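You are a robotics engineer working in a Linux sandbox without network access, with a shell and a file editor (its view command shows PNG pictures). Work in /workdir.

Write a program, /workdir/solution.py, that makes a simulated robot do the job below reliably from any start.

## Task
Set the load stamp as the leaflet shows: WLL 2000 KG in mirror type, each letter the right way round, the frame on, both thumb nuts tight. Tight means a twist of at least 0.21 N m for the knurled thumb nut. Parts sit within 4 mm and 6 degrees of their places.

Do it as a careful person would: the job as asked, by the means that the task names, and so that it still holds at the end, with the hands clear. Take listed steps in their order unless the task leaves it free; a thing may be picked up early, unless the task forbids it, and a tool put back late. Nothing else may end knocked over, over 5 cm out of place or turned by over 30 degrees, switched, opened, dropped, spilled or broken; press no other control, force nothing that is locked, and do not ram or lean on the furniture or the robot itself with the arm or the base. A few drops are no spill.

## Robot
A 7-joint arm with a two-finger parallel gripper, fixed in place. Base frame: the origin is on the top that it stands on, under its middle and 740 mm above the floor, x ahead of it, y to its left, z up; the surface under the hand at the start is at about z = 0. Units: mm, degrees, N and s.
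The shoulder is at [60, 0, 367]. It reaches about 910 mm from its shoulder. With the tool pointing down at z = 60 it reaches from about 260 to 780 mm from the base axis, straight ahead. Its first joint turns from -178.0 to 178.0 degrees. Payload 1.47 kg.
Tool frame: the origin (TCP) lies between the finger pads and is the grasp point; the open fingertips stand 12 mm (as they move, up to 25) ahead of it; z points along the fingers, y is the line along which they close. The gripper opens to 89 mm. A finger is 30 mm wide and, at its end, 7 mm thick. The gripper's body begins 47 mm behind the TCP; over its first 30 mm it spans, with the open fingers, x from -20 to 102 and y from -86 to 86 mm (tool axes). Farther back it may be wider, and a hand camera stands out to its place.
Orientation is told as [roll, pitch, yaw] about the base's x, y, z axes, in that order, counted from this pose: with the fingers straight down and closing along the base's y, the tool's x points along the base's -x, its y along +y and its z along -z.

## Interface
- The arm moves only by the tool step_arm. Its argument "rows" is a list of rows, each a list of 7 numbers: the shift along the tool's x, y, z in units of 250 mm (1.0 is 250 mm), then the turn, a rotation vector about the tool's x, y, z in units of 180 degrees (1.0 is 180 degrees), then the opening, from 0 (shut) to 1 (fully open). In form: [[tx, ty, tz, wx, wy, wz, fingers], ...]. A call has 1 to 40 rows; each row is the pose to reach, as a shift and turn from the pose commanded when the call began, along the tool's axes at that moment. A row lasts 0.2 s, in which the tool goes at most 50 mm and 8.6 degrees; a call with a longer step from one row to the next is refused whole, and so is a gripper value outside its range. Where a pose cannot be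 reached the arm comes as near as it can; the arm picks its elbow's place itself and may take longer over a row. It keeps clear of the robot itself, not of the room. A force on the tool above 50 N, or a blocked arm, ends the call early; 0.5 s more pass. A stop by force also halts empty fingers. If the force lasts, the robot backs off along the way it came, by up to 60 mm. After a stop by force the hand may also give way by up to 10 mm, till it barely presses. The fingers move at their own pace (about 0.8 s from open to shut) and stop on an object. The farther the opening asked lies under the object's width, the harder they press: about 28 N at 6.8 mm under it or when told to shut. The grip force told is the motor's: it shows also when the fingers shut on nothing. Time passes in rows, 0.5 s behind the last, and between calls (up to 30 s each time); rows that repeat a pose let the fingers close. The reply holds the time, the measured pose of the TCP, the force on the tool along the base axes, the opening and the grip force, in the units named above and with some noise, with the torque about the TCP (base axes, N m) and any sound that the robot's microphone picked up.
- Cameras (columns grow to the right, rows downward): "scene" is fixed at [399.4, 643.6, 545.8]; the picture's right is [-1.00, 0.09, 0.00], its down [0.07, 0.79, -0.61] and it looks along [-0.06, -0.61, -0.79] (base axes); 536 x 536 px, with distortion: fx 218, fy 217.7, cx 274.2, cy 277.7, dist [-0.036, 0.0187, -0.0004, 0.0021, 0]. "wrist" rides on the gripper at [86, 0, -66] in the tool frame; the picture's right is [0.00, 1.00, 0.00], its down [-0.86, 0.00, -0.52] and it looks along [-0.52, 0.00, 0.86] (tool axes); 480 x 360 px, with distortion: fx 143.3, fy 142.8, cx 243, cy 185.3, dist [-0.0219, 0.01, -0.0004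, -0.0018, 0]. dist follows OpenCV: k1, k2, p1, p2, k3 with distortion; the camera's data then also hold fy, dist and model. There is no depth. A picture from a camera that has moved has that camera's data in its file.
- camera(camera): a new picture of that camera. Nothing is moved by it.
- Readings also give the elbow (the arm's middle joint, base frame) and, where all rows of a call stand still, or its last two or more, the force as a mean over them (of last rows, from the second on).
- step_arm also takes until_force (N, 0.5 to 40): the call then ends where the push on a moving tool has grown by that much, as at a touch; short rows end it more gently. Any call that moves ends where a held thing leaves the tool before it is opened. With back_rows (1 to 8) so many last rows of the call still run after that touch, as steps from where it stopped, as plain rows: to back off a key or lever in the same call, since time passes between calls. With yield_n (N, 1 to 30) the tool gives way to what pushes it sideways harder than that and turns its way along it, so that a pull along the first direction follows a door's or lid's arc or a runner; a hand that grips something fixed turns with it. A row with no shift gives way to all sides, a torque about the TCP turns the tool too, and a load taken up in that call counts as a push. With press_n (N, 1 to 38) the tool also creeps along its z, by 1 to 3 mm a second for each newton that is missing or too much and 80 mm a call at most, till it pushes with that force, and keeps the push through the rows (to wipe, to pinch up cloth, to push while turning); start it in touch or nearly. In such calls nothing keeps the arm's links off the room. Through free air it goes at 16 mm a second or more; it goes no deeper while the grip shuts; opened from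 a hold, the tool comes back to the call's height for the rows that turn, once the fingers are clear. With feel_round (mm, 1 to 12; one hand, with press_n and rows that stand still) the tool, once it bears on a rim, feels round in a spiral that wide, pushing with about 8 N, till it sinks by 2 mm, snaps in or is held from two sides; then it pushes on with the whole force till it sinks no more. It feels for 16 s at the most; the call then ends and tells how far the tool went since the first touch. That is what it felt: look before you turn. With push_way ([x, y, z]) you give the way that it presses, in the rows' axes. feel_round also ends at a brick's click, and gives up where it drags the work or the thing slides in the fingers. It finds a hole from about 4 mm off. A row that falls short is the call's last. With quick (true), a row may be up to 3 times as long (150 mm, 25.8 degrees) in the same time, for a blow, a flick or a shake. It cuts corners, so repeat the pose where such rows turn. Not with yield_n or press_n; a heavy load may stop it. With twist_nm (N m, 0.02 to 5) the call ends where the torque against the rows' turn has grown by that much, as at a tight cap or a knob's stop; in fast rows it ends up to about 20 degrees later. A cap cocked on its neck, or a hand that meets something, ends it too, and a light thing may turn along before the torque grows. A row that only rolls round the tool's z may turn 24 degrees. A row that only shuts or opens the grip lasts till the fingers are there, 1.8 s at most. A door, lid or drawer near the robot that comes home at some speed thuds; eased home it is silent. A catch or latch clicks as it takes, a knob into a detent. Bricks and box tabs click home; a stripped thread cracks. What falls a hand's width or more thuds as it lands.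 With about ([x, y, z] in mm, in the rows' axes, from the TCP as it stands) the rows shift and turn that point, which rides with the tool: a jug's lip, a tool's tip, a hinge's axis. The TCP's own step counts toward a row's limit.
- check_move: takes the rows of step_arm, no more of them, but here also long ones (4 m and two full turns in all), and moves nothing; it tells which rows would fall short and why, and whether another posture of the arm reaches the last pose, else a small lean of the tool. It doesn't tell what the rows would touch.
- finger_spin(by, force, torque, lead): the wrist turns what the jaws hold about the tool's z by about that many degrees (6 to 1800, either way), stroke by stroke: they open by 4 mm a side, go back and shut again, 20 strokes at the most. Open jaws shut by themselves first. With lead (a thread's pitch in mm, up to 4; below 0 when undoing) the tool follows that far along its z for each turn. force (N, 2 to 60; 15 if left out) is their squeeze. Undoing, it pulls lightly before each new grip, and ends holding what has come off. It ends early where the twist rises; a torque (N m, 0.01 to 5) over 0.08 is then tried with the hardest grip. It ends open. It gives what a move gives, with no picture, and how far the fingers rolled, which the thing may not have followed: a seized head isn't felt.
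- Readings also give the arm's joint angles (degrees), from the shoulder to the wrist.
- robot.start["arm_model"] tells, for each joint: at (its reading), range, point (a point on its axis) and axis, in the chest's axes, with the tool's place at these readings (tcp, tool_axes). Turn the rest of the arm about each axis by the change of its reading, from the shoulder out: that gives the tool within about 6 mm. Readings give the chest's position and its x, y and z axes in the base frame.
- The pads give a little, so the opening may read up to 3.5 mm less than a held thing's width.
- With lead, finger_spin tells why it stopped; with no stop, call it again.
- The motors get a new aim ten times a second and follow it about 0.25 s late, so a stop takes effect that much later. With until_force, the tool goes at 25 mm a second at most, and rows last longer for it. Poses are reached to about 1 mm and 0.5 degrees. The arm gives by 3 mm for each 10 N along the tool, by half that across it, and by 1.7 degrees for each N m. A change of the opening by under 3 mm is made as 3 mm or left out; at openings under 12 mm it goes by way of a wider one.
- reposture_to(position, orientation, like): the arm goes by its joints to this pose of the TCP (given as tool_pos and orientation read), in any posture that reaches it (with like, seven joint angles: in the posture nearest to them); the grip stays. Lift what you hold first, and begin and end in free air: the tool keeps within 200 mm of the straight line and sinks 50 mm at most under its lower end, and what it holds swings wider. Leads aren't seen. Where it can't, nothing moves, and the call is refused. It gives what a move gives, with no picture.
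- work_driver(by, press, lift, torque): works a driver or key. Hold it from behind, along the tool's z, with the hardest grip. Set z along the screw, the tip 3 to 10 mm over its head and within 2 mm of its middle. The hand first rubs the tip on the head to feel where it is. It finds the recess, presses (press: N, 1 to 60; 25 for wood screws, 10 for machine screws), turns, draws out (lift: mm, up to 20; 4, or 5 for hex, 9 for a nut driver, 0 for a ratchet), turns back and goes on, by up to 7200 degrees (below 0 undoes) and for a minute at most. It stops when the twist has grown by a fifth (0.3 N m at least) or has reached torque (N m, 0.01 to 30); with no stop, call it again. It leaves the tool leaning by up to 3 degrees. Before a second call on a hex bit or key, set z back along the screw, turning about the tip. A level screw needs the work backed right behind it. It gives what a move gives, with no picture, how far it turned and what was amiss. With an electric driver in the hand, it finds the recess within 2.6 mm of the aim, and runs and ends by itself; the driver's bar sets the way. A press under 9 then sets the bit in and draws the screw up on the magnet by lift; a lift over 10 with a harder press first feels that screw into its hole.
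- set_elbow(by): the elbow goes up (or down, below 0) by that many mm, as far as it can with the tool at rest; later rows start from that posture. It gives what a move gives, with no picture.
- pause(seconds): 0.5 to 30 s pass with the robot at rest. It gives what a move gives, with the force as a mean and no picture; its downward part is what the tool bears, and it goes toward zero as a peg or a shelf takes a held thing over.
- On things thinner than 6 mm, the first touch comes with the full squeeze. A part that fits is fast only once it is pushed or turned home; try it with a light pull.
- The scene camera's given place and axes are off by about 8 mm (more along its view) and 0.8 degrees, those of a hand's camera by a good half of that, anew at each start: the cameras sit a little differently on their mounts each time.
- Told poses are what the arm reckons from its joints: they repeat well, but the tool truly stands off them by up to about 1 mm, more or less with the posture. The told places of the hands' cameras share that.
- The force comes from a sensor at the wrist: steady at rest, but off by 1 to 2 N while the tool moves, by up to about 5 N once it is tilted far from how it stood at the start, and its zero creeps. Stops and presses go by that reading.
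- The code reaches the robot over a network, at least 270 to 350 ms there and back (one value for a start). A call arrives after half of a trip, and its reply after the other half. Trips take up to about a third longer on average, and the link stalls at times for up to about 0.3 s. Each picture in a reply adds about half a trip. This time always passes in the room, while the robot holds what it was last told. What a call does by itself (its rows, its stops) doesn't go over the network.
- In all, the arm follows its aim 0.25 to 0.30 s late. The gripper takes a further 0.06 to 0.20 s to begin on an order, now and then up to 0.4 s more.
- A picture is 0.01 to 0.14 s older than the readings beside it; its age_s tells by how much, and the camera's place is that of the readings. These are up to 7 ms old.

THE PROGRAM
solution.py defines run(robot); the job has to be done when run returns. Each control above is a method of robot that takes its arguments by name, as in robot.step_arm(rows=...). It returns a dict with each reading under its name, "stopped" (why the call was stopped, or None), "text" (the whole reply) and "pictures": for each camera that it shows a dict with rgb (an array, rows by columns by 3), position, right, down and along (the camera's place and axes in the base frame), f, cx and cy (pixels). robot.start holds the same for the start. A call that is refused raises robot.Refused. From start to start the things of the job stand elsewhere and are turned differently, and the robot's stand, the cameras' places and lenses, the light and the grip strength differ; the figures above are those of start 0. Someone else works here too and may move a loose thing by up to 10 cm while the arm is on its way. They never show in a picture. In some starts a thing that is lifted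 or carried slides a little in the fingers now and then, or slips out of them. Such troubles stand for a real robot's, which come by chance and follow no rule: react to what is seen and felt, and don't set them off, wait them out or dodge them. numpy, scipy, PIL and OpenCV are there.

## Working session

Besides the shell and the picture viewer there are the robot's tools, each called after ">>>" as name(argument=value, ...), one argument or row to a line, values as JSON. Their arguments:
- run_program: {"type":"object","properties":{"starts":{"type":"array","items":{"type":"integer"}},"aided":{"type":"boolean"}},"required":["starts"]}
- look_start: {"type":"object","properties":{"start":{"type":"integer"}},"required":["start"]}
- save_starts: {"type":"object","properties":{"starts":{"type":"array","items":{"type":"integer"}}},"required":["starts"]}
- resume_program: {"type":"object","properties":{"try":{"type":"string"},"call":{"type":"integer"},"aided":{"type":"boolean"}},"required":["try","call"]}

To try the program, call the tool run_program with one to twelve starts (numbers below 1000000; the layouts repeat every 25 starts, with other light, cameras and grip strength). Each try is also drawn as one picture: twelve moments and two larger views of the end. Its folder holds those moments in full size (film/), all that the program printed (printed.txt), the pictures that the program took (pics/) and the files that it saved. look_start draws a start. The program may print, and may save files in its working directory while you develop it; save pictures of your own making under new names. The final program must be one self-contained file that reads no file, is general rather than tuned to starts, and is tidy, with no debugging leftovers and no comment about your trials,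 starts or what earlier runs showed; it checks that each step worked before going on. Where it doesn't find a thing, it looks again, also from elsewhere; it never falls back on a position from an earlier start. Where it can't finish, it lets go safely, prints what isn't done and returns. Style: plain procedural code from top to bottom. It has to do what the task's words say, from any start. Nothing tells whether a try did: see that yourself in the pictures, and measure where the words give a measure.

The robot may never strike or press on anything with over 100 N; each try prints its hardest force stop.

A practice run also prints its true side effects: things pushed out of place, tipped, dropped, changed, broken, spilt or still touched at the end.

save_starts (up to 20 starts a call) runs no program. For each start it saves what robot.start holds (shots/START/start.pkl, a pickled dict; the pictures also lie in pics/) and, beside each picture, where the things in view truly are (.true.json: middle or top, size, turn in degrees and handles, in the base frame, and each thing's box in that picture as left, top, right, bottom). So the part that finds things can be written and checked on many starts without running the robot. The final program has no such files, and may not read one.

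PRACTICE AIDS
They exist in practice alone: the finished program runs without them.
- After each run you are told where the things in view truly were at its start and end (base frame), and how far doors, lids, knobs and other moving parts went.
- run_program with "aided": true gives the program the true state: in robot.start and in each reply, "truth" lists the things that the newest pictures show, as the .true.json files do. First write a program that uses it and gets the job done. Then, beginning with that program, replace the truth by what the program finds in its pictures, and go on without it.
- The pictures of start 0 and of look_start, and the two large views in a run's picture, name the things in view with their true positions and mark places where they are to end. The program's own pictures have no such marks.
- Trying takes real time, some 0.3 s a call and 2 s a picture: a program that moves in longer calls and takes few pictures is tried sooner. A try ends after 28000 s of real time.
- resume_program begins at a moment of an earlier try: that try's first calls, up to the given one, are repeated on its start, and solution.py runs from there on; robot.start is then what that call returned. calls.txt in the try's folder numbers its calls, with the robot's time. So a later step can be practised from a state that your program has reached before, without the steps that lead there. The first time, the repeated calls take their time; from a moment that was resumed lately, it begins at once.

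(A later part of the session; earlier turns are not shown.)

```bash
cd /workdir; cat src/30_look.py src/40_large.py src/45_edges.py src/50_small.py
```

```text
# ---------------------------------------------------------------- taking pictures

def view_of(shot):
    """A picture with its lens and the camera's pose as the robot tells it."""
    told = shift(shot["position"])
    told[:3, :3] = Rotation.from_matrix(np.transpose([shot["right"], shot["down"], shot["along"]])).as_matrix()
    lens = np.array([shot["f"], shot["fy"], shot["cx"], shot["cy"], *shot["dist"]])
    return SimpleNamespace(told=told, lens=lens, rgb=np.asarray(shot["rgb"], np.float32))


def eye_of(view):
    return at(view.told @ world.mount)


def project(view, points):
    """The pixels of the points, and which of them lie in the picture and clear of the hand."""
    camera = view.told @ world.mount
    x, y, z = np.moveaxis((points - at(camera)) @ camera[:3, :3], -1, 0)
    fx, fy, cx, cy, k1, k2, p1, p2, k3 = view.lens
    x, y = x / np.maximum(z, 1), y / np.maximum(z, 1)
    r = np.minimum(x * x + y * y, 6)
    bend = 1 + r * (k1 + r * (k2 + r * k3))
    u = cx + fx * (x * bend + 2 * p1 * x * y + p2 * (r + 2 * x * x))
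    v = cy + fy * (y * bend + 2 * p2 * x * y + p1 * (r + 2 * y * y))
    seen = (z > 1) & (u > 3) & (u < view.rgb.shape[1] - 4) & (v > 3)
    return np.stack([u, v], -1), seen & ((y < 0.07) | ((y < 0.45) & (abs(x) < view.gap)))


def sample(image, pixels):
    grid = np.float32(pixels).reshape(-1, pixels.shape[-2], 2)
    values = cv2.remap(image, grid, None, cv2.INTER_LINEAR, borderMode=cv2.BORDER_REPLICATE)
    return values.reshape(pixels.shape[:-1] + image.shape[2:])


def snap():
    view = view_of(arm.robot.camera(camera="wrist")["pictures"]["wrist"])
    view.gap = (arm.reply["opening"] / 2 - 3) / 135
    return view


def look(point, eye, yaws=range(0, 360, 30)):
    """A list with a picture of the point from the eye, or from as near to it as the hand can get, if it can."""
    point, eye, others = np.array(point, float), np.array(eye, float), obstacles([arm.held])
    if hidden(point, eye, tall_boxes()):
        return []
    across = unit(np.cross(eye - arm.points[0], Z))
    poses, costs = [], []
    for far, lean, yaw in itertools.product((1, 1.25, 1.6), (0, 20, 40, -20), yaws):
        camera = turn(across, lean) @ turn(Z, yaw) @ DOWN @ world.lens_in_hand
        camera[:3, 3] = point + far * (eye - point)
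        x, y, z = apply(inv(camera), [point])[0]
        if abs(x) < 1.1 * z and -0.95 * z < y < -0.1 * z:
            poses.append(camera @ inv(world.lens_in_hand))
            costs.append(6 * (far - 1) + abs(lean) / 30 + (x / z) ** 2 + 4 * (y / z + 0.5) ** 2)
    poses, costs = np.reshape(poses, (-1, 4, 4)), np.array(costs)
    clear = clearance(moved(poses, load_boxes()), others) > 10
    joints, awkward = postures(poses[clear], others)
    costs = costs[clear] + awkward + length(joints - arm.joints) / 150
    for best in np.argsort(costs)[:3]:
        if costs[best] < np.inf and way_to(joints[best]):
            travel(poses[clear][best], joints[best])
            return [snap()]
    return []


def look_down(place, spots, height, **how):
    """Pictures from a height above the table, straight down on spots that are given in the place's frame."""
    points = apply(place, [(x, y, 0) for x, y in spots])
    return [view for point in points for view in look(point, [*point[:2], height], **how)]


def look_round(point, wanted=3):
    """Close pictures of a point from several sides."""
    outward, views = np.degrees(np.arctan2(*(point - arm.points[0])[1::-1])), []
    for angle, out, up in ((60, 60, 115), (180, 60, 115), (300, 60, 115), (135, 115, 130), (225, 115, 130),
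                           (0, 60, 115), (90, 100, 150), (270, 100, 150), (180, 140, 160), (0, 120, 150)):
        if len(views) < wanted:
            views += look(point, point + at(turn(Z, outward + angle) @ shift(out, 0, up)))
    return views

# ---------------------------------------------------------------- finding the large things

# Colours as log(green / red) and log(blue / red), counted from the colour of the table.
COLOURS = {"wood": (0, 0), "grey": (0.12, 0.37), "green": (0.56, 0.55), "red": (-0.38, -0.34), "paper": (0.12, 0.22)}
TOP_COLOUR = {"frame": "green", "holder": "grey", "board": "grey"}

# What each large thing shows from above: patches (colour, weight, x0, x1, y0, y1), later ones on top.
PATCHES = {
    "frame": [("green", -1, -165, 165, -40, 40), ("green", 1.5, -146, 146, -23, 23), ("green", -1, -90, 90, -12, 12)],
    "holder": [("grey", -1, -165, 165, -45, 45), ("grey", 1, -149, 149, -27, 27), ("red", 6, -8, 8, 60, 122)],
    "board": [("grey", -1, -103, 103, -138, 130), ("grey", 0.4, -85, 85, -120, 111)],
    "leaflet": [("paper", -1, -235, 235, -121, -76), ("paper", 1, -210, 210, -96, -70)],
}


def chroma(rgb):
    logs = np.log(rgb + 4)
    return logs[..., 1:] - logs[..., :1]


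def mosaic(views, middle, half, cell, cue=lambda rgb: rgb):
    """The views, or a cue in them, laid onto a level plane: its points, their values and which were seen."""
    ticks = np.arange(-half, half + cell / 2, cell, dtype=float)
    points = middle + np.dstack([*np.meshgrid(ticks, ticks), np.zeros((len(ticks),) * 2)])
    total, weights = 0, 1e-12
    for view in views:
        pixels, seen = project(view, points)
        blocked = np.uint8(hidden(points[::4, ::4], eye_of(view), tall_boxes()))
        seen &= cv2.resize(cv2.dilate(blocked, None), seen.shape) == 0
        weight = seen * (abs(unit(points - eye_of(view))[..., 2]) ** 3 * 300 / eye_of(view)[2]) ** 3
        total, weights = total + np.atleast_3d(sample(cue(view.rgb), pixels)) * weight[..., None], weights + weight
    return points, np.float32(total / weights[..., None]), weights > 1e-3


def likeness(rgb, colour):
    """How nearly each pixel has the colour, from 0 (like the table or unlike) to 1."""
    tint, wanted = chroma(rgb) - world.wood, np.array(COLOURS[colour])
    part = np.clip(tint @ wanted / (wanted @ wanted), 0, 1.5)
    return np.clip(2 * part - 0.5, 0, 1) * np.clip(2 - length(tint - part[..., None] * wanted) / 0.09, 0, 1)


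def match_patches(kind, views, around, half, height, yaws=range(0, 360, 3), cell=4):
    """The pose at which the thing's patches fit the views best, and the share of a perfect fit."""
    points, rgb, seen = mosaic(views, np.array([*around[:2], height]), half + 260, cell)
    maps = {colour: np.float32(likeness(rgb, colour) * seen) for colour, *_ in PATCHES[kind]}
    ticks = np.arange(-260, 261, cell)
    best = (-np.inf, None)
    for yaw in yaws:
        x, y = np.moveaxis(np.dstack(np.meshgrid(ticks, ticks)) @ turn(Z, yaw)[:2, :2], -1, 0)
        kernels = {colour: np.zeros(x.shape, np.float32) for colour in maps}
        for colour, weight, x0, x1, y0, y1 in PATCHES[kind]:
            kernels[colour][(x > x0) & (x < x1) & (y > y0) & (y < y1)] = weight
        fit = sum(cv2.matchTemplate(maps[colour], kernels[colour], cv2.TM_CCORR) for colour in maps)
        share = fit.max() / sum(kernel.clip(0).sum() for kernel in kernels.values())
        if share > best[0]:
            place = points[tuple(np.add(np.unravel_index(fit.argmax(), fit.shape), len(ticks) // 2))]
            best = (share, flat(*place[:2], yaw))
    return best[1], best[0]


# ---------------------------------------------------------------- fitting edges

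# The outlines of the raised letters, as they look on the blocks.
GLYPHS = {
    "W": [[(-11.2, 9.1), (-5.2, -9), (-4.2, -9), (0, 2.6), (4.2, -9), (5.2, -9), (11.2, 9.1), (8, 9.1), (4.7, -0.8),
           (1.2, 9.1), (-1.2, 9.1), (-4.7, -0.8), (-8, 9.1)]],
    "L": [[(6.1, 9.2), (2, 9.2), (2, -5.5), (-6.1, -5.5), (-6.1, -9.1), (6.1, -9.1)]],
    "2": [[(6.4, 7.2), (0.6, 9.2), (-3.6, 7.6), (-5.7, 3.9), (-5.2, 0.9), (-0.7, -5.3), (-7, -5.3), (-7, -9.1),
           (7.2, -9.1), (0.8, -1.4), (-1.4, 2.3), (-0.9, 4.4), (1.6, 5.4), (6.4, 2.7)]],
    "0": [[(0, 9.2), (-3.8, 8), (-6.5, 4.9), (-7.7, 0), (-6.5, -4.9), (-3.8, -8), (0, -9.2), (3.8, -8), (6.5, -4.9),
           (7.7, 0), (6.5, 4.9), (3.8, 8)],
          [(0, 5.4), (2.3, 4), (3, 0), (2.3, -4), (0, -5.4), (-2.3, -4), (-3, 0), (-2.3, 4)]],
    "KG": [[(14.2, 9), (10.9, 9), (10.9, 2.8), (5.9, 9), (1.8, 9), (8.2, 0.3), (0.3, -9), (4.6, -9), (10.9, -2.1),
            (10.9, -9), (14.2, -9)],
           [(-8.8, 9.2), (-13.9, 7.5), (-13.9, 3.9), (-8.9, 5.6), (-5.6, 4.8), (-3.4, 2.2), (-3.4, -2.4), (-6.2, -5.2),
            (-10.8, -5.3), (-10.8, -2.8), (-8, -2.8), (-8, 0.5), (-14.2, 0.5), (-14.2, -7.4), (-8.2, -9.2), (-3.8, -7.9),
            (-1.2, -5), (0.1, 0), (-1.2, 4.9), (-3.8, 7.8)]],
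    "4": [[(-6, 9.3), (-6, 0), (-8.4, 0), (-8.4, -3.6), (-6, -3.6), (-6, -9.3), (-1.1, -9.3), (-1.1, -3.6), (8.3, -3.6),
           (8.3, -1.6), (-3.4, 9.3)], [(-1.1, 2.6), (1.4, 0), (-1.1, 0)]],
    "T": [[(-9.2, 9.3), (-9.2, 5.6), (-2.2, 5.6), (-2.2, -9.2), (2.2, -9.2), (2.2, 5.6), (9.2, 5.6), (9.2, 9.3)]],
}


def oblong(half_x, half_y, z):
    return [(-half_x, -half_y, z), (half_x, -half_y, z), (half_x, half_y, z), (-half_x, half_y, z), (-half_x, -half_y, z)]


def circle(x, radius, z):
    return [(x + radius * np.cos(a), radius * np.sin(a), z) for a in np.linspace(0, 2 * np.pi, 17)]


def dotted(lines, spacing):
    """Evenly spread points along the lines, and for each the stretch of line that it stands for."""
    points, ways = [], []
    for line in lines:
        for a, b in zip(np.array(line[:-1], float), np.array(line[1:], float)):
            count = max(1, round(length(b - a) / spacing))
            points += [a + (b - a) * (k + 0.5) / count for k in range(count)]
            ways += [(b - a) / count] * count
    return np.array(points), np.array(ways)


@functools.lru_cache(None)
def outline(kind):
    """The edges of a thing. Those round a coloured top face run anticlockwise."""
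    if kind == "frame":
        holes = [circle(x, 4.45, FRAME_THICK)[::-1] for x in (-STUD_AT, STUD_AT)]
        return dotted([oblong(146, FRAME_WIDTH / 2, FRAME_THICK), oblong(89.75, 11.85, FRAME_THICK)[::-1], *holes], 5)
    if kind == "holder":
        return dotted([oblong(149.2, 27, HOLDER_TOP)], 5)
    if kind == "board":
        return dotted([[(-85, 105, BOARD_TOP), (-85, -120, BOARD_TOP), (85, -120, BOARD_TOP), (85, 105, BOARD_TOP)]], 6)
    if kind == "nut":
        return dotted([circle(0, 14, NUT_HEIGHT), circle(0, 4, NUT_HEIGHT), circle(0, 14, 0)], 3)
    w, top = WIDTH[kind] / 2, min(top_of(kind), BODY_TOP)
    side = np.array([(-FLANGE / 2, 0), (FLANGE / 2, 0), (FLANGE / 2, FLANGE_TOP), (BODY / 2, FLANGE_TOP), (BODY / 2, top),
                     (-BODY / 2, top), (-BODY / 2, FLANGE_TOP), (-FLANGE / 2, FLANGE_TOP), (-FLANGE / 2, 0)])
    lines = [[(x, y, z) for y, z in side] for x in (-w, w)] + [[(-w, y, z), (w, y, z)] for y, z in side[:-1]]
    lines += [[(x, -BODY / 2, FLANGE_TOP), (x, BODY / 2, FLANGE_TOP)] for x in (-w, w)]
    letters = [[(x, y, FACE) for x, y in [*ring, ring[0]]] for ring in GLYPHS.get(kind, [])]
    return dotted(lines + letters, 3)


@functools.lru_cache(None)
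def solid(kind):
    """The boxes by which a block or nut hides its own edges."""
    if kind == "nut":
        return shape(kind)
    w, top = WIDTH[kind] / 2, min(top_of(kind), BODY_TOP)
    return spans((-w, w, -BODY / 2, BODY / 2, 0, top), (-w, w, -FLANGE / 2, FLANGE / 2, 0, FLANGE_TOP))


def find_edges(view, thing, reach, others):
    """Seeks the thing's edges within reach pixels: which were found, their pixels and their normals."""
    points, ways = outline(thing["kind"])
    points, ways = apply(thing["pose"], points), unit(ways) @ thing["pose"][:3, :3].T
    colour, sight = TOP_COLOUR.get(thing["kind"]), eye_of(view) - points
    pixels, seen = project(view, points)
    own = others if colour else joined(others, moved(thing["pose"], solid(thing["kind"])))
    seen &= ~hidden(points, eye_of(view), own) & (length(sight) < 400) & (unit(sight)[:, 2] > 0.4)
    if colour and reach < 4:
        seen &= (np.cross(ways, thing["pose"][:3, 2]) * unit(sight)).sum(1) < 0.15 * (thing["kind"] == "frame")
    if not seen.any():
        return np.zeros(0, int), pixels[:0], pixels[:0]
    which, pixels = np.flatnonzero(seen), pixels[seen]
    along = unit(project(view, points[seen] + 0.2 * ways[seen])[0] - pixels)
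    normals, steps = along[:, ::-1] * [1, -1], np.arange(-reach - 3, reach + 3.1, 0.25)
    across = pixels[:, None] + steps[:, None] * normals[:, None]
    profile = np.mean([sample(view.rgb, across + k * along[:, None]) for k in (-1, 0, 1)], 0)
    if colour and reach >= 4:
        slope = 4 * gaussian_filter1d(chroma(profile) @ unit(np.array(COLOURS[colour])), 4, axis=1, order=1)
    else:
        slope = 4 * gaussian_filter1d(profile, 3, axis=1, order=1) / (gaussian_filter1d(profile, 12, axis=1) + 10)
        slope = length(slope - 0.6 * slope.mean(2, keepdims=True))
    peaks = (slope >= np.roll(slope, 1, 1)) & (slope > np.roll(slope, -1, 1)) & (abs(steps) <= reach)
    best, rows = (slope * peaks * np.exp(-0.5 * (steps / reach) ** 2)).argmax(1), np.arange(len(which))
    before, top, after = (slope[rows, best + k] for k in (-1, 0, 1))
    offset = steps[best] + 0.125 * (before - after) / np.minimum(before - 2 * top + after, -1e-9)
    good = peaks[rows, best] & (top > 0.025)
    return which[good], (pixels + offset[:, None] * normals)[good], normals[good]


def nudged(pose, change, axes):
    """The pose, shifted along and turned about the given axes through its own origin."""
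    pivot = shift(at(pose)) @ axes
    return pivot @ shift(change[:3]) @ turn(change[3:], 1) @ inv(pivot) @ pose


def fit_edges(things, views, reaches, give=(9, 9, 0, 0, 0, 5), axes=np.eye(4), calibrate=False):
    """Moves the things, and the camera's mount if asked, onto their edges; tells how many edges agree."""
    models = [outline(thing["kind"])[0] for thing in things]
    gives = np.array([*[give] * len(things), np.multiply([8, 8, 12, 1, 1, 1], calibrate)], float)
    for reach in reaches:
        others, poses, mount = obstacles(things, 0), [thing["pose"] for thing in things], world.mount
        found = [(view, k, *find_edges(view, thing, reach, others)) for view in views for k, thing in enumerate(things)]

        def misses(amounts):
            changes = np.zeros(gives.shape)
            changes[gives > 0] = amounts * gives[gives > 0]
            world.mount = mount @ nudged(np.eye(4), changes[-1], np.eye(4))
            for thing, pose, change in zip(things, poses, changes):
                thing["pose"] = nudged(pose, change, axes)
            points = [apply(thing["pose"], model) for thing, model in zip(things, models)]
            return np.hstack([*[((project(view, points[k][which])[0] - pixels) * normals).sum(1)
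                                for view, k, which, pixels, normals in found], 0.5 * amounts])

        free = int((gives > 0).sum())
        result = least_squares(misses, np.zeros(free), loss="cauchy", f_scale=max(0.35, reach / 6), max_nfev=15)
        left = misses(result.x)[:-free]
    return int((abs(left) < 0.7).sum())


# ---------------------------------------------------------------- finding blocks and nuts

PATCH, PATCH_CELL = 75, 0.75


def goldness(rgb):
    """How far each pixel has the colour of a block's foot or letter, from 0 to 1."""
    smooth = cv2.GaussianBlur(rgb, (0, 0), 0.9)
    tint, light = chroma(smooth) - world.wood, smooth[..., 0] / np.median(rgb[:rgb.shape[0] // 2, :, 0])
    gold = np.clip((tint @ [1, -0.38] - 0.04) / 0.05, 0, 1) * np.clip(1.5 - tint[..., 1] / 0.1, 0, 1)
    return np.float32(gold * np.clip(3 * light - 0.6, 0, 1))


def darkness(rgb):
    green = cv2.GaussianBlur(rgb[..., 1], (0, 0), 0.9)
    return np.float32(np.clip(2.5 * np.log((cv2.medianBlur(np.uint8(green), 51) + 4.0) / (green + 4)) - 0.5, 0, 1))


def likely_spots(views, middle, half, cell=2):
    """Places that may hold a block or a nut: (strength, 'block' or 'nut', point)."""
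    def cues(rgb):
        return np.float32(np.dstack([goldness(rgb), darkness(rgb), likeness(rgb, "grey")]))

    points, maps, seen = mosaic(views, np.array([*middle[:2], 14]), half, cell, cues)
    gold, dark, grey = np.moveaxis(cv2.GaussianBlur(maps * seen[..., None], (0, 0), 8 / cell), -1, 0)
    ticks = np.arange(-24, 25, cell)
    radius = np.hypot(*np.meshgrid(ticks, ticks))
    ring, rim = (radius > 5) & (radius < 13), (radius > 17) & (radius < 24)
    nut = cv2.filter2D(maps[..., 2], -1, ring / ring.sum() - 1.5 * rim / rim.sum()) - 2 * gold
    block = np.minimum(gold * 4, 1) * np.minimum(0.3 + dark * 4, 1) + gold / 2
    spots = []
    for sort, strength, mass in (("block", block, gold * (dark + gold)), ("nut", 2 * nut - 1, nut.clip(0.5) - 0.5)):
        peaks = (strength == cv2.dilate(np.float32(strength), np.ones((11, 11)))) & (strength > 0.1) & seen
        for value, point in zip(strength[peaks], points[peaks]):
            for _ in range(3):
                near = length(points - point) < 22
                point = np.average(points[near], 0, mass[near] + 1e-9)
            spots.append((float(value), sort, point))
    return sorted(spots, key=lambda spot: -spot[0])


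@functools.lru_cache(None)
def gold_faces(kind):
    """Points on a block's foot and letter, and their normals times the area that each stands for."""
    half, points, normals = np.array([WIDTH[kind], FLANGE, FLANGE_TOP]) / 2, [], []
    for axis, sign in itertools.product(range(3), (-1, 1)):
        counts = np.where(np.arange(3) == axis, 1, np.round(half / 2.2)).astype(int)
        ticks = [[sign] if k == axis else (np.arange(n) + 0.5) / n * 2 - 1 for k, n in enumerate(counts)]
        face = [half * p + half * Z for p in itertools.product(*ticks)]
        points += face
        normals += [np.eye(3)[axis] * sign * 4 * half.prod() / half[axis] / len(face)] * len(face)
    for x, y in itertools.product(np.arange(-15, 15.1, 2.0), np.arange(-8, 8.1, 2.0)):
        if sum(cv2.pointPolygonTest(np.float32(ring), (x, y), False) > 0 for ring in GLYPHS.get(kind, [])) % 2:
            points.append((x, y, FACE))
            normals.append(4 * Z)
    return np.array(points), np.array(normals)


def clue_maps(view, middle):
    """The view laid flat round a point, as a stack of maps: edges in eight directions, then gold."""
    _, maps, seen = mosaic([view], middle, PATCH, PATCH_CELL, lambda rgb: np.dstack([rgb, goldness(rgb)]))
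    logs = np.log(cv2.GaussianBlur(maps[..., :3], (0, 0), 1.1) + 10)
    along_y, along_x = np.gradient(logs - 0.6 * logs.mean(2, keepdims=True), PATCH_CELL, axis=(0, 1))
    slopes = np.array([length(along_y * np.cos(a) - along_x * np.sin(a)) for a in np.arange(8) * np.pi / 8])
    slopes = slopes / (slopes.max(0) + 0.025)
    stack = np.concatenate([slopes - np.roll(slopes, 4, 0) - 0.2, 0.45 * (maps[None, ..., 3] - 0.3)])
    return np.float32(stack * cv2.erode(np.uint8(seen), np.ones((7, 7)))), eye_of(view), middle


def agreement(kind, poses, clues, shifts=np.zeros((1, 2))):
    """How well a block agrees with the views at each of the poses, moved by each of the level shifts."""
    (edges, ways), (faces, normals) = outline(kind), gold_faces(kind)
    model, total = np.vstack([edges, faces]), np.zeros((len(poses), len(shifts)))
    points = apply(poses, model)
    for stack, eye, middle in clues:
        own_eyes, size = apply(inv(poses), [eye]), stack.shape[1]
        scale = (eye[2] - middle[2]) / (eye[2] - points[..., 2:])
        flats = eye[:2] + (points[..., :2] - eye[:2]) * scale
        ends = apply(poses, edges + ways)
        runs = eye[:2] + (ends[..., :2] - eye[:2]) * (eye[2] - middle[2]) / (eye[2] - ends[..., 2:]) - flats[:, :len(edges)]
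        layers = np.round(np.arctan2(runs[..., 1], runs[..., 0]) / np.pi * 8) % 8
        layers = np.hstack([layers, np.full((len(poses), len(faces)), 8)])
        weights = np.hstack([length(runs), (unit(own_eyes - faces) * normals).sum(2)])
        which, k = np.nonzero((weights > 0.3) & ~hidden(np.broadcast_to(model, points.shape), own_eyes, solid(kind)))
        cells = np.clip((flats[which, k] - middle[:2] + PATCH) / PATCH_CELL, 0, size - 1) + layers[which, k, None] * [0, size]
        pixels = np.float32(cells[:, None]) + np.float32(scale[which, k, None] / PATCH_CELL) * np.float32(shifts)
        values = sample(stack.reshape(-1, size), pixels)
        total += np.float32((which == np.arange(len(poses))[:, None]) * weights[which, k]) @ values
    return total / len(clues)


def ground_at(point):
    """The height of the large thing, or the table, on which something at this point would rest."""
    ground = 0
    for thing in known("board", "holder", "rest", "frame"):
        poses, halves = moved(thing["pose"], shape(thing["kind"]))
        under = (abs(apply(inv(poses), [point])[:, 0]) < halves)[:, :2].all(1) & (halves[:, :2].max(1) > 10)
        in_pocket = thing is world.holder and (abs(apply(inv(thing["pose"]), [point])[0, :2]) < (POCKET_END, 6)).all()
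        ground = max([ground, POCKET_FLOOR] if in_pocket else [ground, *(at(poses)[:, 2] + halves[:, 2])[under]])
    return ground


def corners(kind):
    poses, halves = solid(kind)
    return (at(poses)[:, None] + halves[:, None] * list(itertools.product((-1, 1), repeat=3))).reshape(-1, 3)


def rested(kind, attitude, point, ground):
    """A block in this attitude with its middle over the point and its lowest corner on the ground."""
    middle = apply(attitude, [(0, 0, top_of(kind) / 2)])[0]
    return shift(point[:2] - middle[:2], ground - apply(attitude, corners(kind))[:, 2].min()) @ attitude


def lies(kind):
    """The attitudes in which a block rests on a level top: on its foot, its side, its front and its head."""
    slant = np.degrees(np.arctan2((FLANGE - BODY) / 2, min(top_of(kind), BODY_TOP) - FLANGE_TOP))
    return [np.eye(4), turn(Y, 90), turn(X, 90 + slant), turn(X, 180)]


def attitudes(kind, point):
    """The ways in which a block can rest near the point: (leans, turn before yaw, turn after yaw, ground)."""
    grounds = {ground_at(point + 14 * way) for way in (X, -X, Y, -Y)}
    found = [(False, lie, np.eye(4), ground) for lie in lies(kind) for ground in grounds]
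    for board in known("board"):
        offset = apply(inv(board["pose"]), [point])[0, :2]
        beyond = abs(offset) - (85, 120)
        for k in np.flatnonzero((abs(beyond) < 30) & (beyond[::-1] < 20)):
            found.append((True, np.eye(4), turn(np.cross(Z, board["pose"][:3, k] * np.sign(offset[k])), 21), 0))
    return found


def read_block(views, point, kinds=tuple(WIDTH)):
    """The block that the views show near the point, with its kind, its pose and how well it agrees."""
    clues, guesses, blocks = [clue_maps(view, point) for view in views], [], []
    ticks = np.arange(-14, 15, 2)
    shifts = np.array([s for s in itertools.product(ticks, ticks) if length(s) < 15.5])
    for kind in kinds:
        for leans, lie, lean, ground in attitudes(kind, point):
            poses = np.array([rested(kind, lean @ turn(Z, yaw) @ lie, point, ground) for yaw in range(0, 360, 10)])
            scores = agreement(kind, poses, clues, shifts)
            best, moved_by = np.unravel_index(scores.argmax(), scores.shape)
            guesses.append((scores.max(), kind, shift(shifts[moved_by], 0) @ poses[best], leans))
    guesses.sort(key=lambda guess: -guess[0])
    for (_, kind, pose, leans), half_turn in itertools.product(guesses[:8], (0, 180)):
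        blocks.append(refined({"kind": kind, "pose": pose @ turn(Z, half_turn), "leans": leans}, views, clues))
    best = max(blocks, key=lambda block: block["score"])
    blocks.append(refined(dict(best, leans=True), views, clues))
    level = [block for block in blocks if not block["leans"]]
    tilted = [block for block in blocks if min(abs(lean_of(block["pose"]) - lean_of(lie)) for lie in lies(block["kind"])) > 6]
    return max(level + tilted or blocks, key=lambda block: block["score"])


def refined(block, views, clues):
    fit_edges([block], views, (3, 1.5), (5, 5, 3, 6, 6, 8) if block["leans"] else (5, 5, 0, 0, 0, 8))
    block["score"] = agreement(block["kind"], block["pose"][None], clues)[0, 0] * (0.93 if block["leans"] else 1)
    return block
```

```bash
cd /workdir; cat src/60_plan.py src/70_survey.py src/75_hands.py
```

```text
# ---------------------------------------------------------------- planning grasps

def way_in(goal):
    """The poses by which the open hand comes to a grasp: above it, behind it, at it."""
    behind = goal @ shift(0, 0, -30)
    return np.array([shift(0, 0, 45) @ behind, behind, goal])


def hand_room(goals, width, opening, others):
    """How far the hand keeps from the other boxes on its way to each grasp, while it shuts and as it lifts."""
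    wide, shut = joined(fingers(opening), palm(opening)), joined(fingers(width), palm(width))
    stages = [*[(pose, wide) for pose in way_in(goals)], (goals @ shift(0, 0, -14), wide), (goals, shut),
              (shift(0, 0, 25) @ goals, shut), (shift(0, 0, 60) @ goals, shut)]
    room = np.full(len(goals), 12.0)
    for poses, boxes in stages:
        left = room > 0
        room[left] = np.minimum(room[left], clearance(moved(poses[left], boxes), others, 12.0))
    return room


def reach_for(goals, others):
    """For each grasp, the arm's posture there and its awkwardness (infinite if the way in is out of reach)."""
    joints, costs = postures(goals, others)
    for poses in (*way_in(goals)[:2], shift(0, 0, 60) @ goals) if len(goals) else ():
        near, good = solve_joints(poses, joints, 12)
        swing = abs(near - joints).max(1)
        costs = costs + np.where(good & (arm_room(near, others) > 8), (swing / 50) ** 2, np.inf)
    return joints, costs


def best_grasps(thing, holds, width, costs, groups):
    """The best clear grasp of each group of holds, as dicts, the best first."""
    others, goals = obstacles([thing], 0), thing["pose"] @ holds
    openings = np.array([width + 15, width + 9])
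    rooms = np.array([hand_room(goals, width, opening, others) for opening in openings])
    totals = costs + np.where(rooms > 1.5, 2 / rooms.clip(1.5, 6), np.inf) + [[0], [0.25]]
    costs, openings = totals.min(0), openings[totals.argmin(0)]
    order = np.argsort(costs)[:np.isfinite(costs).sum()]
    order = order[np.unique(groups[order], return_index=True)[1]]
    joints, awkward = reach_for(goals[order], others)
    grasps = [{"hold": holds[k], "width": width, "opening": openings[k], "joints": posture, "cost": costs[k] + extra}
              for k, posture, extra in zip(order, joints, awkward) if extra < np.inf]
    return sorted(grasps, key=lambda grasp: grasp["cost"])


def setting_grasp(block, place):
    """A grasp across a standing block's body from which it can be set down at the place, or None."""
    if lean_of(block["pose"]) > 4:
        return None
    options = list(itertools.product((0, 180), (-8, -4, 0, 4), (11, 14)))
    holds = np.array([shift(side, 0, low + tip(BODY)) @ turn(Z, flip) @ DOWN for flip, side, low in options])
    costs = reach_for(place @ holds, obstacles([block], 0))[1] + [abs(side) / 10 + low / 10 for _, side, low in options]
    return next(iter(best_grasps(block, holds, BODY, costs, np.array(options)[:, 0])), None)


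@functools.lru_cache(None)
def any_holds(kind, part):
    """All holds on a block's sides, body, ends or flange: the holds, their width, their weakness and their groups."""
    w, top = WIDTH[kind] / 2, top_of(kind)
    closing, along_y, width, low, high = {
        "sides": (X, turn(Z, 90), 2 * w, (0, -11, 0), (0, 11, top - 1)),
        "body": (Y, np.eye(4), BODY, (-w, 0, FLANGE_TOP), (w, 0, top - 1)),
        "ends": (Z, turn(X, 90), top, (2 - w, -9, top / 2), (w - 2, 9, top / 2)),
        "flange": (Y, np.eye(4), FLANGE, (-w, 0, 0), (w, 0, FLANGE_TOP))}[part]
    face = np.array(list(itertools.product(*[np.arange(a, b + 0.1, 2) for a, b in zip(low, high)])))
    turns = np.array([shift(np.add(low, high) / 2) @ turn(closing, angle) @ along_y @ turn(Z, flip)
                      for angle in range(0, 360, 10) for flip in (0, 180)])
    slides = np.array([shift(side, 0, deep - tip(width)) for side in range(-16, 17, 4) for deep in (-4, -2, 1, 4, 7, 10)])
    holds, groups = (turns[:, None] @ slides).reshape(-1, 4, 4), np.repeat(np.arange(len(turns)), len(slides))
    x, _, z = np.moveaxis(apply(inv(holds), face), -1, 0)
    area = 4.0 * ((abs(x) < 14) & (z < tip(width) - 1) & (z > tip(width) - 34)).sum(1)
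    good = area >= 32
    if part == "body":
        good &= clearance(moved(holds, fingers(width)), tuple(boxes[1:] for boxes in shape(kind))) > 2.5
    return holds[good], width, 130 / area[good] + 0.5 * (part == "ends"), groups[good]


def askew(block, holds, width, weakness, groups, angle):
    """The same holds, turned about the upright: the fingers then take the block by two edges or turn it square."""
    middle, radians = shift(0, 0, top_of(block["kind"]) / 2), np.radians(abs(angle))
    return (middle @ turn(block["pose"][2, :3], angle) @ inv(middle) @ holds,
            width * np.cos(radians) + FLANGE * np.sin(radians), weakness + radians, groups)


def free_spots(thing):
    """Bare places on the table within easy reach, the roomiest first and well apart."""
    ticks = np.arange(-640, 641, 20)
    points = np.array([(x, y, 0) for x, y in itertools.product(ticks + arm.points[0, 0], ticks)
                       if cv2.pointPolygonTest(world.table, (float(x), float(y)), False) > 0])
    far = length(points[:, :2] - arm.points[0, :2])
    posts = np.array([shift(point[:2], 20) for point in points])[:, None], np.array([[1, 1, 19]])
    room = clearance(posts, obstacles([thing], -500), 90.0)
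    merit = room - abs(far - 460) / 4 - length(points - at(known("holder")[0]["pose"])) / 15
    spots = []
    for k in np.argsort(-merit):
        if room[k] > 35 and len(spots) < 6 and all(length(points[k] - spot) > 80 for spot in spots):
            spots.append(points[k])
    return spots


def place_for(thing, grasp, lie, spots):
    """Where the thing can be put down in this attitude from this grasp: (cost, pose, posture), or None."""
    others, hold = obstacles([thing], 0), grasp["hold"]
    places, costs = [], []
    for (rank, spot), yaw in itertools.product(enumerate(spots), range(0, 360, 30)):
        places.append(rested(thing["kind"], turn(Z, yaw) @ lie, spot, 0))
        costs.append(0.15 * rank + 2 * (places[-1][:2, 2] @ unit(spot[:2] - arm.points[0, :2])) + 2 * length(lie[:2, 2]))
    places, costs = np.reshape(places, (-1, 4, 4)), np.array(costs)
    clear = np.flatnonzero(hand_room(places @ hold, grasp["width"], grasp["width"] + 12, others) > 1.5)
    joints, awkward = reach_for(places[clear] @ hold, others)
    costs = costs[clear] + awkward + abs(joints[:, 6] - grasp["joints"][6]) / 300
    return (costs.min(), places[clear][costs.argmin()], joints[costs.argmin()]) if np.isfinite(costs).any() else None


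def nearest_lie(thing):
    """The way of resting on a level top that is nearest to the thing's attitude."""
    choices = [lie @ turn(Z, flip) for lie in lies(thing["kind"]) for flip in (0, 180)]
    return max(choices, key=lambda lie: lie[2, :3] @ thing["pose"][2, :3] - 1e-6 * length(rotvec(lie)))


def grasps_towards(block, lie, holds, width, weakness, groups):
    """The grasps among the holds that also keep the hand off the table once the block is in the given attitude."""
    ends = rested(block["kind"], lie, Z, 0) @ holds
    good = (lean_of(block["pose"] @ holds, -Z) < 76) & (lean_of(ends, -Z) < 76) & (abs(ends[:, 2, 1]) < 0.3)
    good[good] = clearance(moved(ends[good], joined(fingers(width), palm(width + 12))), shape("table")) > 1.5
    return best_grasps(block, holds[good], width, (weakness + (lean_of(ends, -Z) / 50) ** 2)[good], groups[good])


def plan_shift(block):
    """A grasp and a place that bring a block nearer to standing free: (grasp, pose, posture), or None."""
    kind, spots = block["kind"], free_spots(block)
    square = [any_holds(kind, part) for part in ("sides", "body", "ends", "flange")]
    square = [holds for holds in square if abs((block["pose"] @ holds[0][0])[2, 1]) < 0.5]
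    skew = [askew(block, *holds, angle) for holds in square for angle in (-40, -20, 20, 40)]
    stages = [([np.eye(4)], square), ([nearest_lie(block)], square), ([nearest_lie(block)], skew)]
    if lean_of(block["pose"]) > 140:
        stages.insert(0, ([lie @ turn(Z, flip) for lie in lies(kind)[1:3] for flip in (0, 180)], square))
    for targets, choices in stages:
        options = [(grasp, lie) for lie in targets for holds in choices for grasp in grasps_towards(block, lie, *holds)]
        plans = []
        for grasp, lie in sorted(options, key=lambda option: option[0]["cost"]):
            place = place_for(block, grasp, lie, spots)
            plans += [(grasp["cost"] + place[0], grasp, *place[1:])] if place else []
            if len(plans) == 3:
                break
        if plans:
            return min(plans, key=lambda plan: plan[0])[1:]
    return None

# ---------------------------------------------------------------- taking stock

def find_holder_and_frame():
    """Looks from high above, first where the hand starts and then farther round, till both are seen."""
    around = shift(arm.points[0, :2], 0)
    around = around @ turn(Z, np.degrees(np.arctan2(*(at(arm.pose) - at(around))[1::-1])))
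    views = []
    for angles in ((-40, 0, 40), (80, 120), (-80, -120)):
        for k, angle in enumerate(angles):
            views += look_down(around @ turn(Z, angle), [(330, 0), (560, 0)][::(-1) ** k], 430)
        middle = np.mean([eye_of(view) for view in views], 0) * [1, 1, 0]
        _, rgb, seen = mosaic(views, middle, 400, 8)
        tints = chroma(rgb)[seen]
        world.wood = np.median(tints[tints[:, 1] < np.median(tints[:, 1]) + 0.05], 0)
        holder, holder_share = match_patches("holder", views, middle, 100 + 70 * len(views), HOLDER_TOP)
        frame, frame_share = match_patches("frame", views, at(holder), 400, REST_TOP + FRAME_THICK, range(0, 180, 3))
        if holder_share > 0.5 and frame_share > 0.35:
            world.holder = {"kind": "holder", "pose": holder}
            world.frame = {"kind": "frame", "pose": shift(0, 0, REST_TOP) @ frame}
            world.things += [world.holder, world.frame]
            return views
    raise Trouble("the holder and the frame are not to be seen")


def find_leaflet_and_boards(views):
    """Finds the leaflet beyond the holder's handle and a board beyond each of its ends."""
    holder = world.holder["pose"]
    yaw = round(yaw_of(holder))
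    for spots in ([(-200, 90), (200, 90)], [(300, 0), (0, 150), (-300, 0)]):
        views = views + look_down(holder, spots, 390)
        leaflet, share = match_patches("leaflet", views, at(holder @ shift(0, 300, 0)), 160, 0, range(yaw - 30, yaw + 31, 2))
        if share > 0.5:
            break
    else:
        raise Trouble("the leaflet is not to be seen")
    world.things.append({"kind": "leaflet", "pose": leaflet})
    for end in (-300, 300):
        board, share = match_patches("board", views, at(holder @ shift(end, 0, 0)), 160, BOARD_TOP, range(yaw - 45, yaw + 46, 2))
        world.things += [{"kind": "board", "pose": board}] * bool(share > 0.45)


def sweep(offset=0):
    """Pictures of the whole working area."""
    spots = [(x + offset, y - offset) for k, x in enumerate((-370, -125, 125, 370)) for y in (-190, -20, 150)[::(-1) ** k]]
    return look_down(world.holder["pose"], spots, 250)


def calibrate():
    """Measures the holder, the frame and the boards, and with them how the camera sits on the hand."""
    views, pair = [], [world.holder, world.frame]
    for thing, x, height, yaw in ((1, 70, 170, 90), (1, -70, 170, 270), (1, 0, 220, 180),
                                  (0, 0, 220, 0), (0, -70, 170, 90), (0, 70, 170, 270)):
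        yaws = yaw_of(world.holder["pose"]) + yaw + np.array([-30, 0, 30])
        views += look_down(pair[thing]["pose"], [(x, 0)], height, yaws=yaws)
    fit_edges(pair, views, (14, 10, 6, 4, 2), calibrate=True)
    views += sweep()
    if fit_edges(pair, views, (2, 1.5), calibrate=True) < 300:
        raise Trouble("the edges of the holder and the frame do not agree between the pictures")
    fit_edges(known("board"), views, (8, 4, 2))
    world.things.append({"kind": "rest", "pose": shift(0, 0, -REST_TOP) @ world.frame["pose"]})
    return views


def middle_of(thing):
    return apply(thing["pose"], [(0, 0, top_of(thing["kind"]) / 2)])[0]


def is_free(point, without, margin):
    """Whether a point lies clear of the known things, but for those of the given kinds."""
    return clearance((shift(point)[None], np.ones((1, 3))), obstacles(known(*without), -9))[0] > margin


def inspect(sort, point):
    """Looks closely at a spot; the block or nut that is there, if any, becomes known."""
    point = np.array([*point[:2], ground_at(point) + 12])
    views = look_round(point)
    if not views:
        return None
    if sort == "nut":
        spots = [spot for strength, found, spot in likely_spots(views, point, 44) if found == "nut" and strength > 0.4]
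        point = min(spots, key=lambda spot: length(spot - point), default=point)
        thing = {"kind": "nut", "pose": shift(point[:2], ground_at(point))}
        thing["score"] = 3 * fit_edges([thing], views, (6, 3, 1.5), (8, 8, 0, 0, 0, 0)) / len(views)
    else:
        thing = read_block(views, point)
        if length((middle_of(thing) - point)[:2]) > 9:
            thing = max(thing, read_block(views, middle_of(thing)), key=lambda block: block["score"])
    if thing["score"] < 38 or not is_free(middle_of(thing), LARGE, 2):
        return None
    world.things.append(thing)
    return thing


def loose(kind):
    """The known things of a kind that are not in their place yet; a lying block may be of any kind."""
    things = [thing for thing in known(kind) if not thing.get("set") and lean_of(thing["pose"]) < 45]
    lying = [block for block in known(*WIDTH) if lean_of(block["pose"]) >= 45 and kind in WIDTH]
    return sorted(things, key=lambda thing: -thing["score"]) or sorted(lying, key=lambda block: block["kind"] != kind)


def take_stock(views, middle, half, wanted=None):
    """Inspects the clear spots in the views that nothing explains, and faint ones till a wanted kind is found."""
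    spots = likely_spots(views, middle, half)
    clear = [spot for spot in spots if spot[0] > (0.55 if spot[1] == "nut" else 0.22) and is_free(spot[2], ["board"], 1)]
    faint = [spot for spot in spots if wanted and (spot[1] == "nut") == (wanted == "nut")
             and not any(spot is other for other in clear) and is_free(spot[2], LARGE, 6)][:4]
    while clear or (faint and not loose(wanted)):
        clear.sort(key=lambda spot: length(spot[2] - at(arm.pose)))
        _, sort, point = (clear or faint).pop(0)
        if is_free(point, LARGE, 3):
            inspect(sort, point)


def search(kind):
    """Looks for a missing thing: first round the place where something was lost, then everywhere."""
    near = [(-70, -70), (70, -70), (70, 70), (-70, 70)]
    grip(WIDE)
    take_stock(look_down(shift(world.last_seen[:2], 0), near, 230), world.last_seen, 200, kind)
    for offset in (0, 60):
        if not loose(kind):
            take_stock(sweep(offset), at(world.holder["pose"]), 600, kind)
    if not loose(kind):
        raise Trouble(f"no {kind} is to be found")


def survey():
    """Finds everything on the table."""
    world.mount, world.things, world.unseen = np.eye(4), [], 275
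    world.lens_in_hand = inv(arm.pose) @ view_of(arm.reply["pictures"]["wrist"]).told
    move(shift(0, 0, max(0, 340 - at(arm.pose)[2])) @ arm.aim)
    find_leaflet_and_boards(find_holder_and_frame())
    world.unseen, world.last_seen = BOARD_TOP + FACE + 2.5, at(world.holder["pose"])
    take_stock(calibrate(), world.last_seen, 600)
    feet = [apply(thing["pose"], [(x, y, 0) for x in (-85, 85) for y in (-120, 120)]) for thing in known("board")]
    feet += [at(thing["pose"]) for thing in world.things] + [np.zeros(3)]
    world.table = cv2.convexHull(np.float32(np.vstack(feet)[:, :2]))

# ---------------------------------------------------------------- picking up and putting down

def is_there(thing):
    """Whether a new picture shows the thing where it is believed to be."""
    view = snap()
    if thing["kind"] in WIDTH:
        shifts = np.array(list(itertools.product(range(-8, 9), repeat=2)))
        scores = agreement(thing["kind"], thing["pose"][None], [clue_maps(view, middle_of(thing))], shifts)[0]
        return scores.max() > 0.3 * thing["score"] and length(shifts[scores.argmax()]) < 3.5
    pose, nut = thing["pose"], thing["kind"] == "nut"
    agreeing = fit_edges([thing], [view], (4, 2, 1.5), (5, 5, 0, 0, 0, 0 if nut else 3))
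    return agreeing > (12 if nut else 50) and length(at(thing["pose"]) - at(pose)) < 3


def confirm(thing):
    """Inspects a thing that one picture did not show; it stays known only as what is really there."""
    forget(thing)
    grip(WIDE)
    found = thing["kind"] != "frame" and inspect("nut" if thing["kind"] == "nut" else "block", middle_of(thing))
    same = found and found["kind"] == thing["kind"] and length(middle_of(found) - middle_of(thing)) < 3
    if not same or (thing["kind"] not in ("0", "blank", "nut") and length(rotvec(inv(found["pose"]) @ thing["pose"])) > 10):
        raise Trouble(f"the {thing['kind']} is not where it was")
    forget(found)
    world.things.append(thing)


def pick_up(thing, grasp):
    for look_first in (True, False):
        above, behind, goal = way_in(thing["pose"] @ grasp["hold"])
        grip(grasp["opening"])
        travel(above, grasp["joints"])
        if not look_first or is_there(thing):
            break
        confirm(thing)
    above, behind, goal = way_in(thing["pose"] @ grasp["hold"])
    move(behind, until_force=8)
    if touch(goal, 6, 3, pace=5) > 3 or not 9 < grip(0) < grasp["opening"] - 3:
        grip(grasp["opening"])
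        move(behind, above)
        forget(thing)
        raise Trouble(f"the fingers did not close on the {thing['kind']}")
    arm.held, arm.hold, arm.width = thing, grasp["hold"], arm.reply["opening"]
    move(shift(0, 0, 60) @ goal, pace=20)
    if abs(arm.width - grasp["width"]) > 3.5 and grasp["width"] in (BODY, NUT_WIDTH, FRAME_WIDTH) and lean_of(thing["pose"]) < 4:
        raise Trouble(f"the {thing['kind']} sits askew in the fingers")


def height_over(place):
    return at(arm.held["pose"])[2] - at(place)[2]


def lower_onto(place, force=3, expected=14):
    """Lowers the held thing till it bears; tells how high over the place that is."""
    move(shift(0, 0, 20) @ place @ arm.hold, until_force=6)
    touch(shift(0, 0, -6) @ place @ arm.hold, force, expected)
    return height_over(place)


def release(place):
    arm.held["pose"], arm.held = place, None
    grip(arm.width + 12)


def put_down(place, joints):
    travel(shift(0, 0, 60) @ place @ arm.hold, joints)
    lower_onto(place)
    release(place)
    move(*way_in(arm.aim)[1::-1])


def let_go():
    """Frees the hand after a trouble: what it still holds is put down safely, and is to be looked for anew."""
    thing, arm.held = arm.held, None
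    if thing and arm.reply["opening"] > 6 and grip(0) > 6:
        arm.held, arm.width = thing, arm.reply["opening"]
        move(shift(0, 0, np.clip(90 - at(thing["pose"])[2], 0, 60)) @ arm.aim, pace=10)
        grasp = {"hold": arm.hold, "width": arm.width, "joints": arm.joints}
        if thing is world.frame:
            put_down(nearer_way_round(known("rest")[0]["pose"] @ shift(0, 0, REST_TOP)), None)
        else:
            plan = place_for(thing, grasp, nearest_lie(thing), free_spots(thing))
            if not plan:
                raise Trouble(f"there is no room to put the {thing['kind']} down")
            put_down(*plan[1:])
    if thing:
        forget(thing)
    move(shift(0, 0, np.clip(120 - at(arm.pose)[2], 0, 70)) @ arm.aim)


def shift_block(block):
    """Brings a block, or else a block that is in its way, to a free spot, standing if that can be done at once."""
    others = [other for other in known(*LINE) if not other.get("set") and length(at(other["pose"]) - at(block["pose"])) < 80]
    for thing in [block] + [other for other in others if other is not block]:
        plan = plan_shift(thing)
        if plan:
            pick_up(thing, plan[0])
            put_down(*plan[1:])
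            forget(thing)
            grip(WIDE)
            inspect("block", middle_of(thing))
            return True
    return False
```

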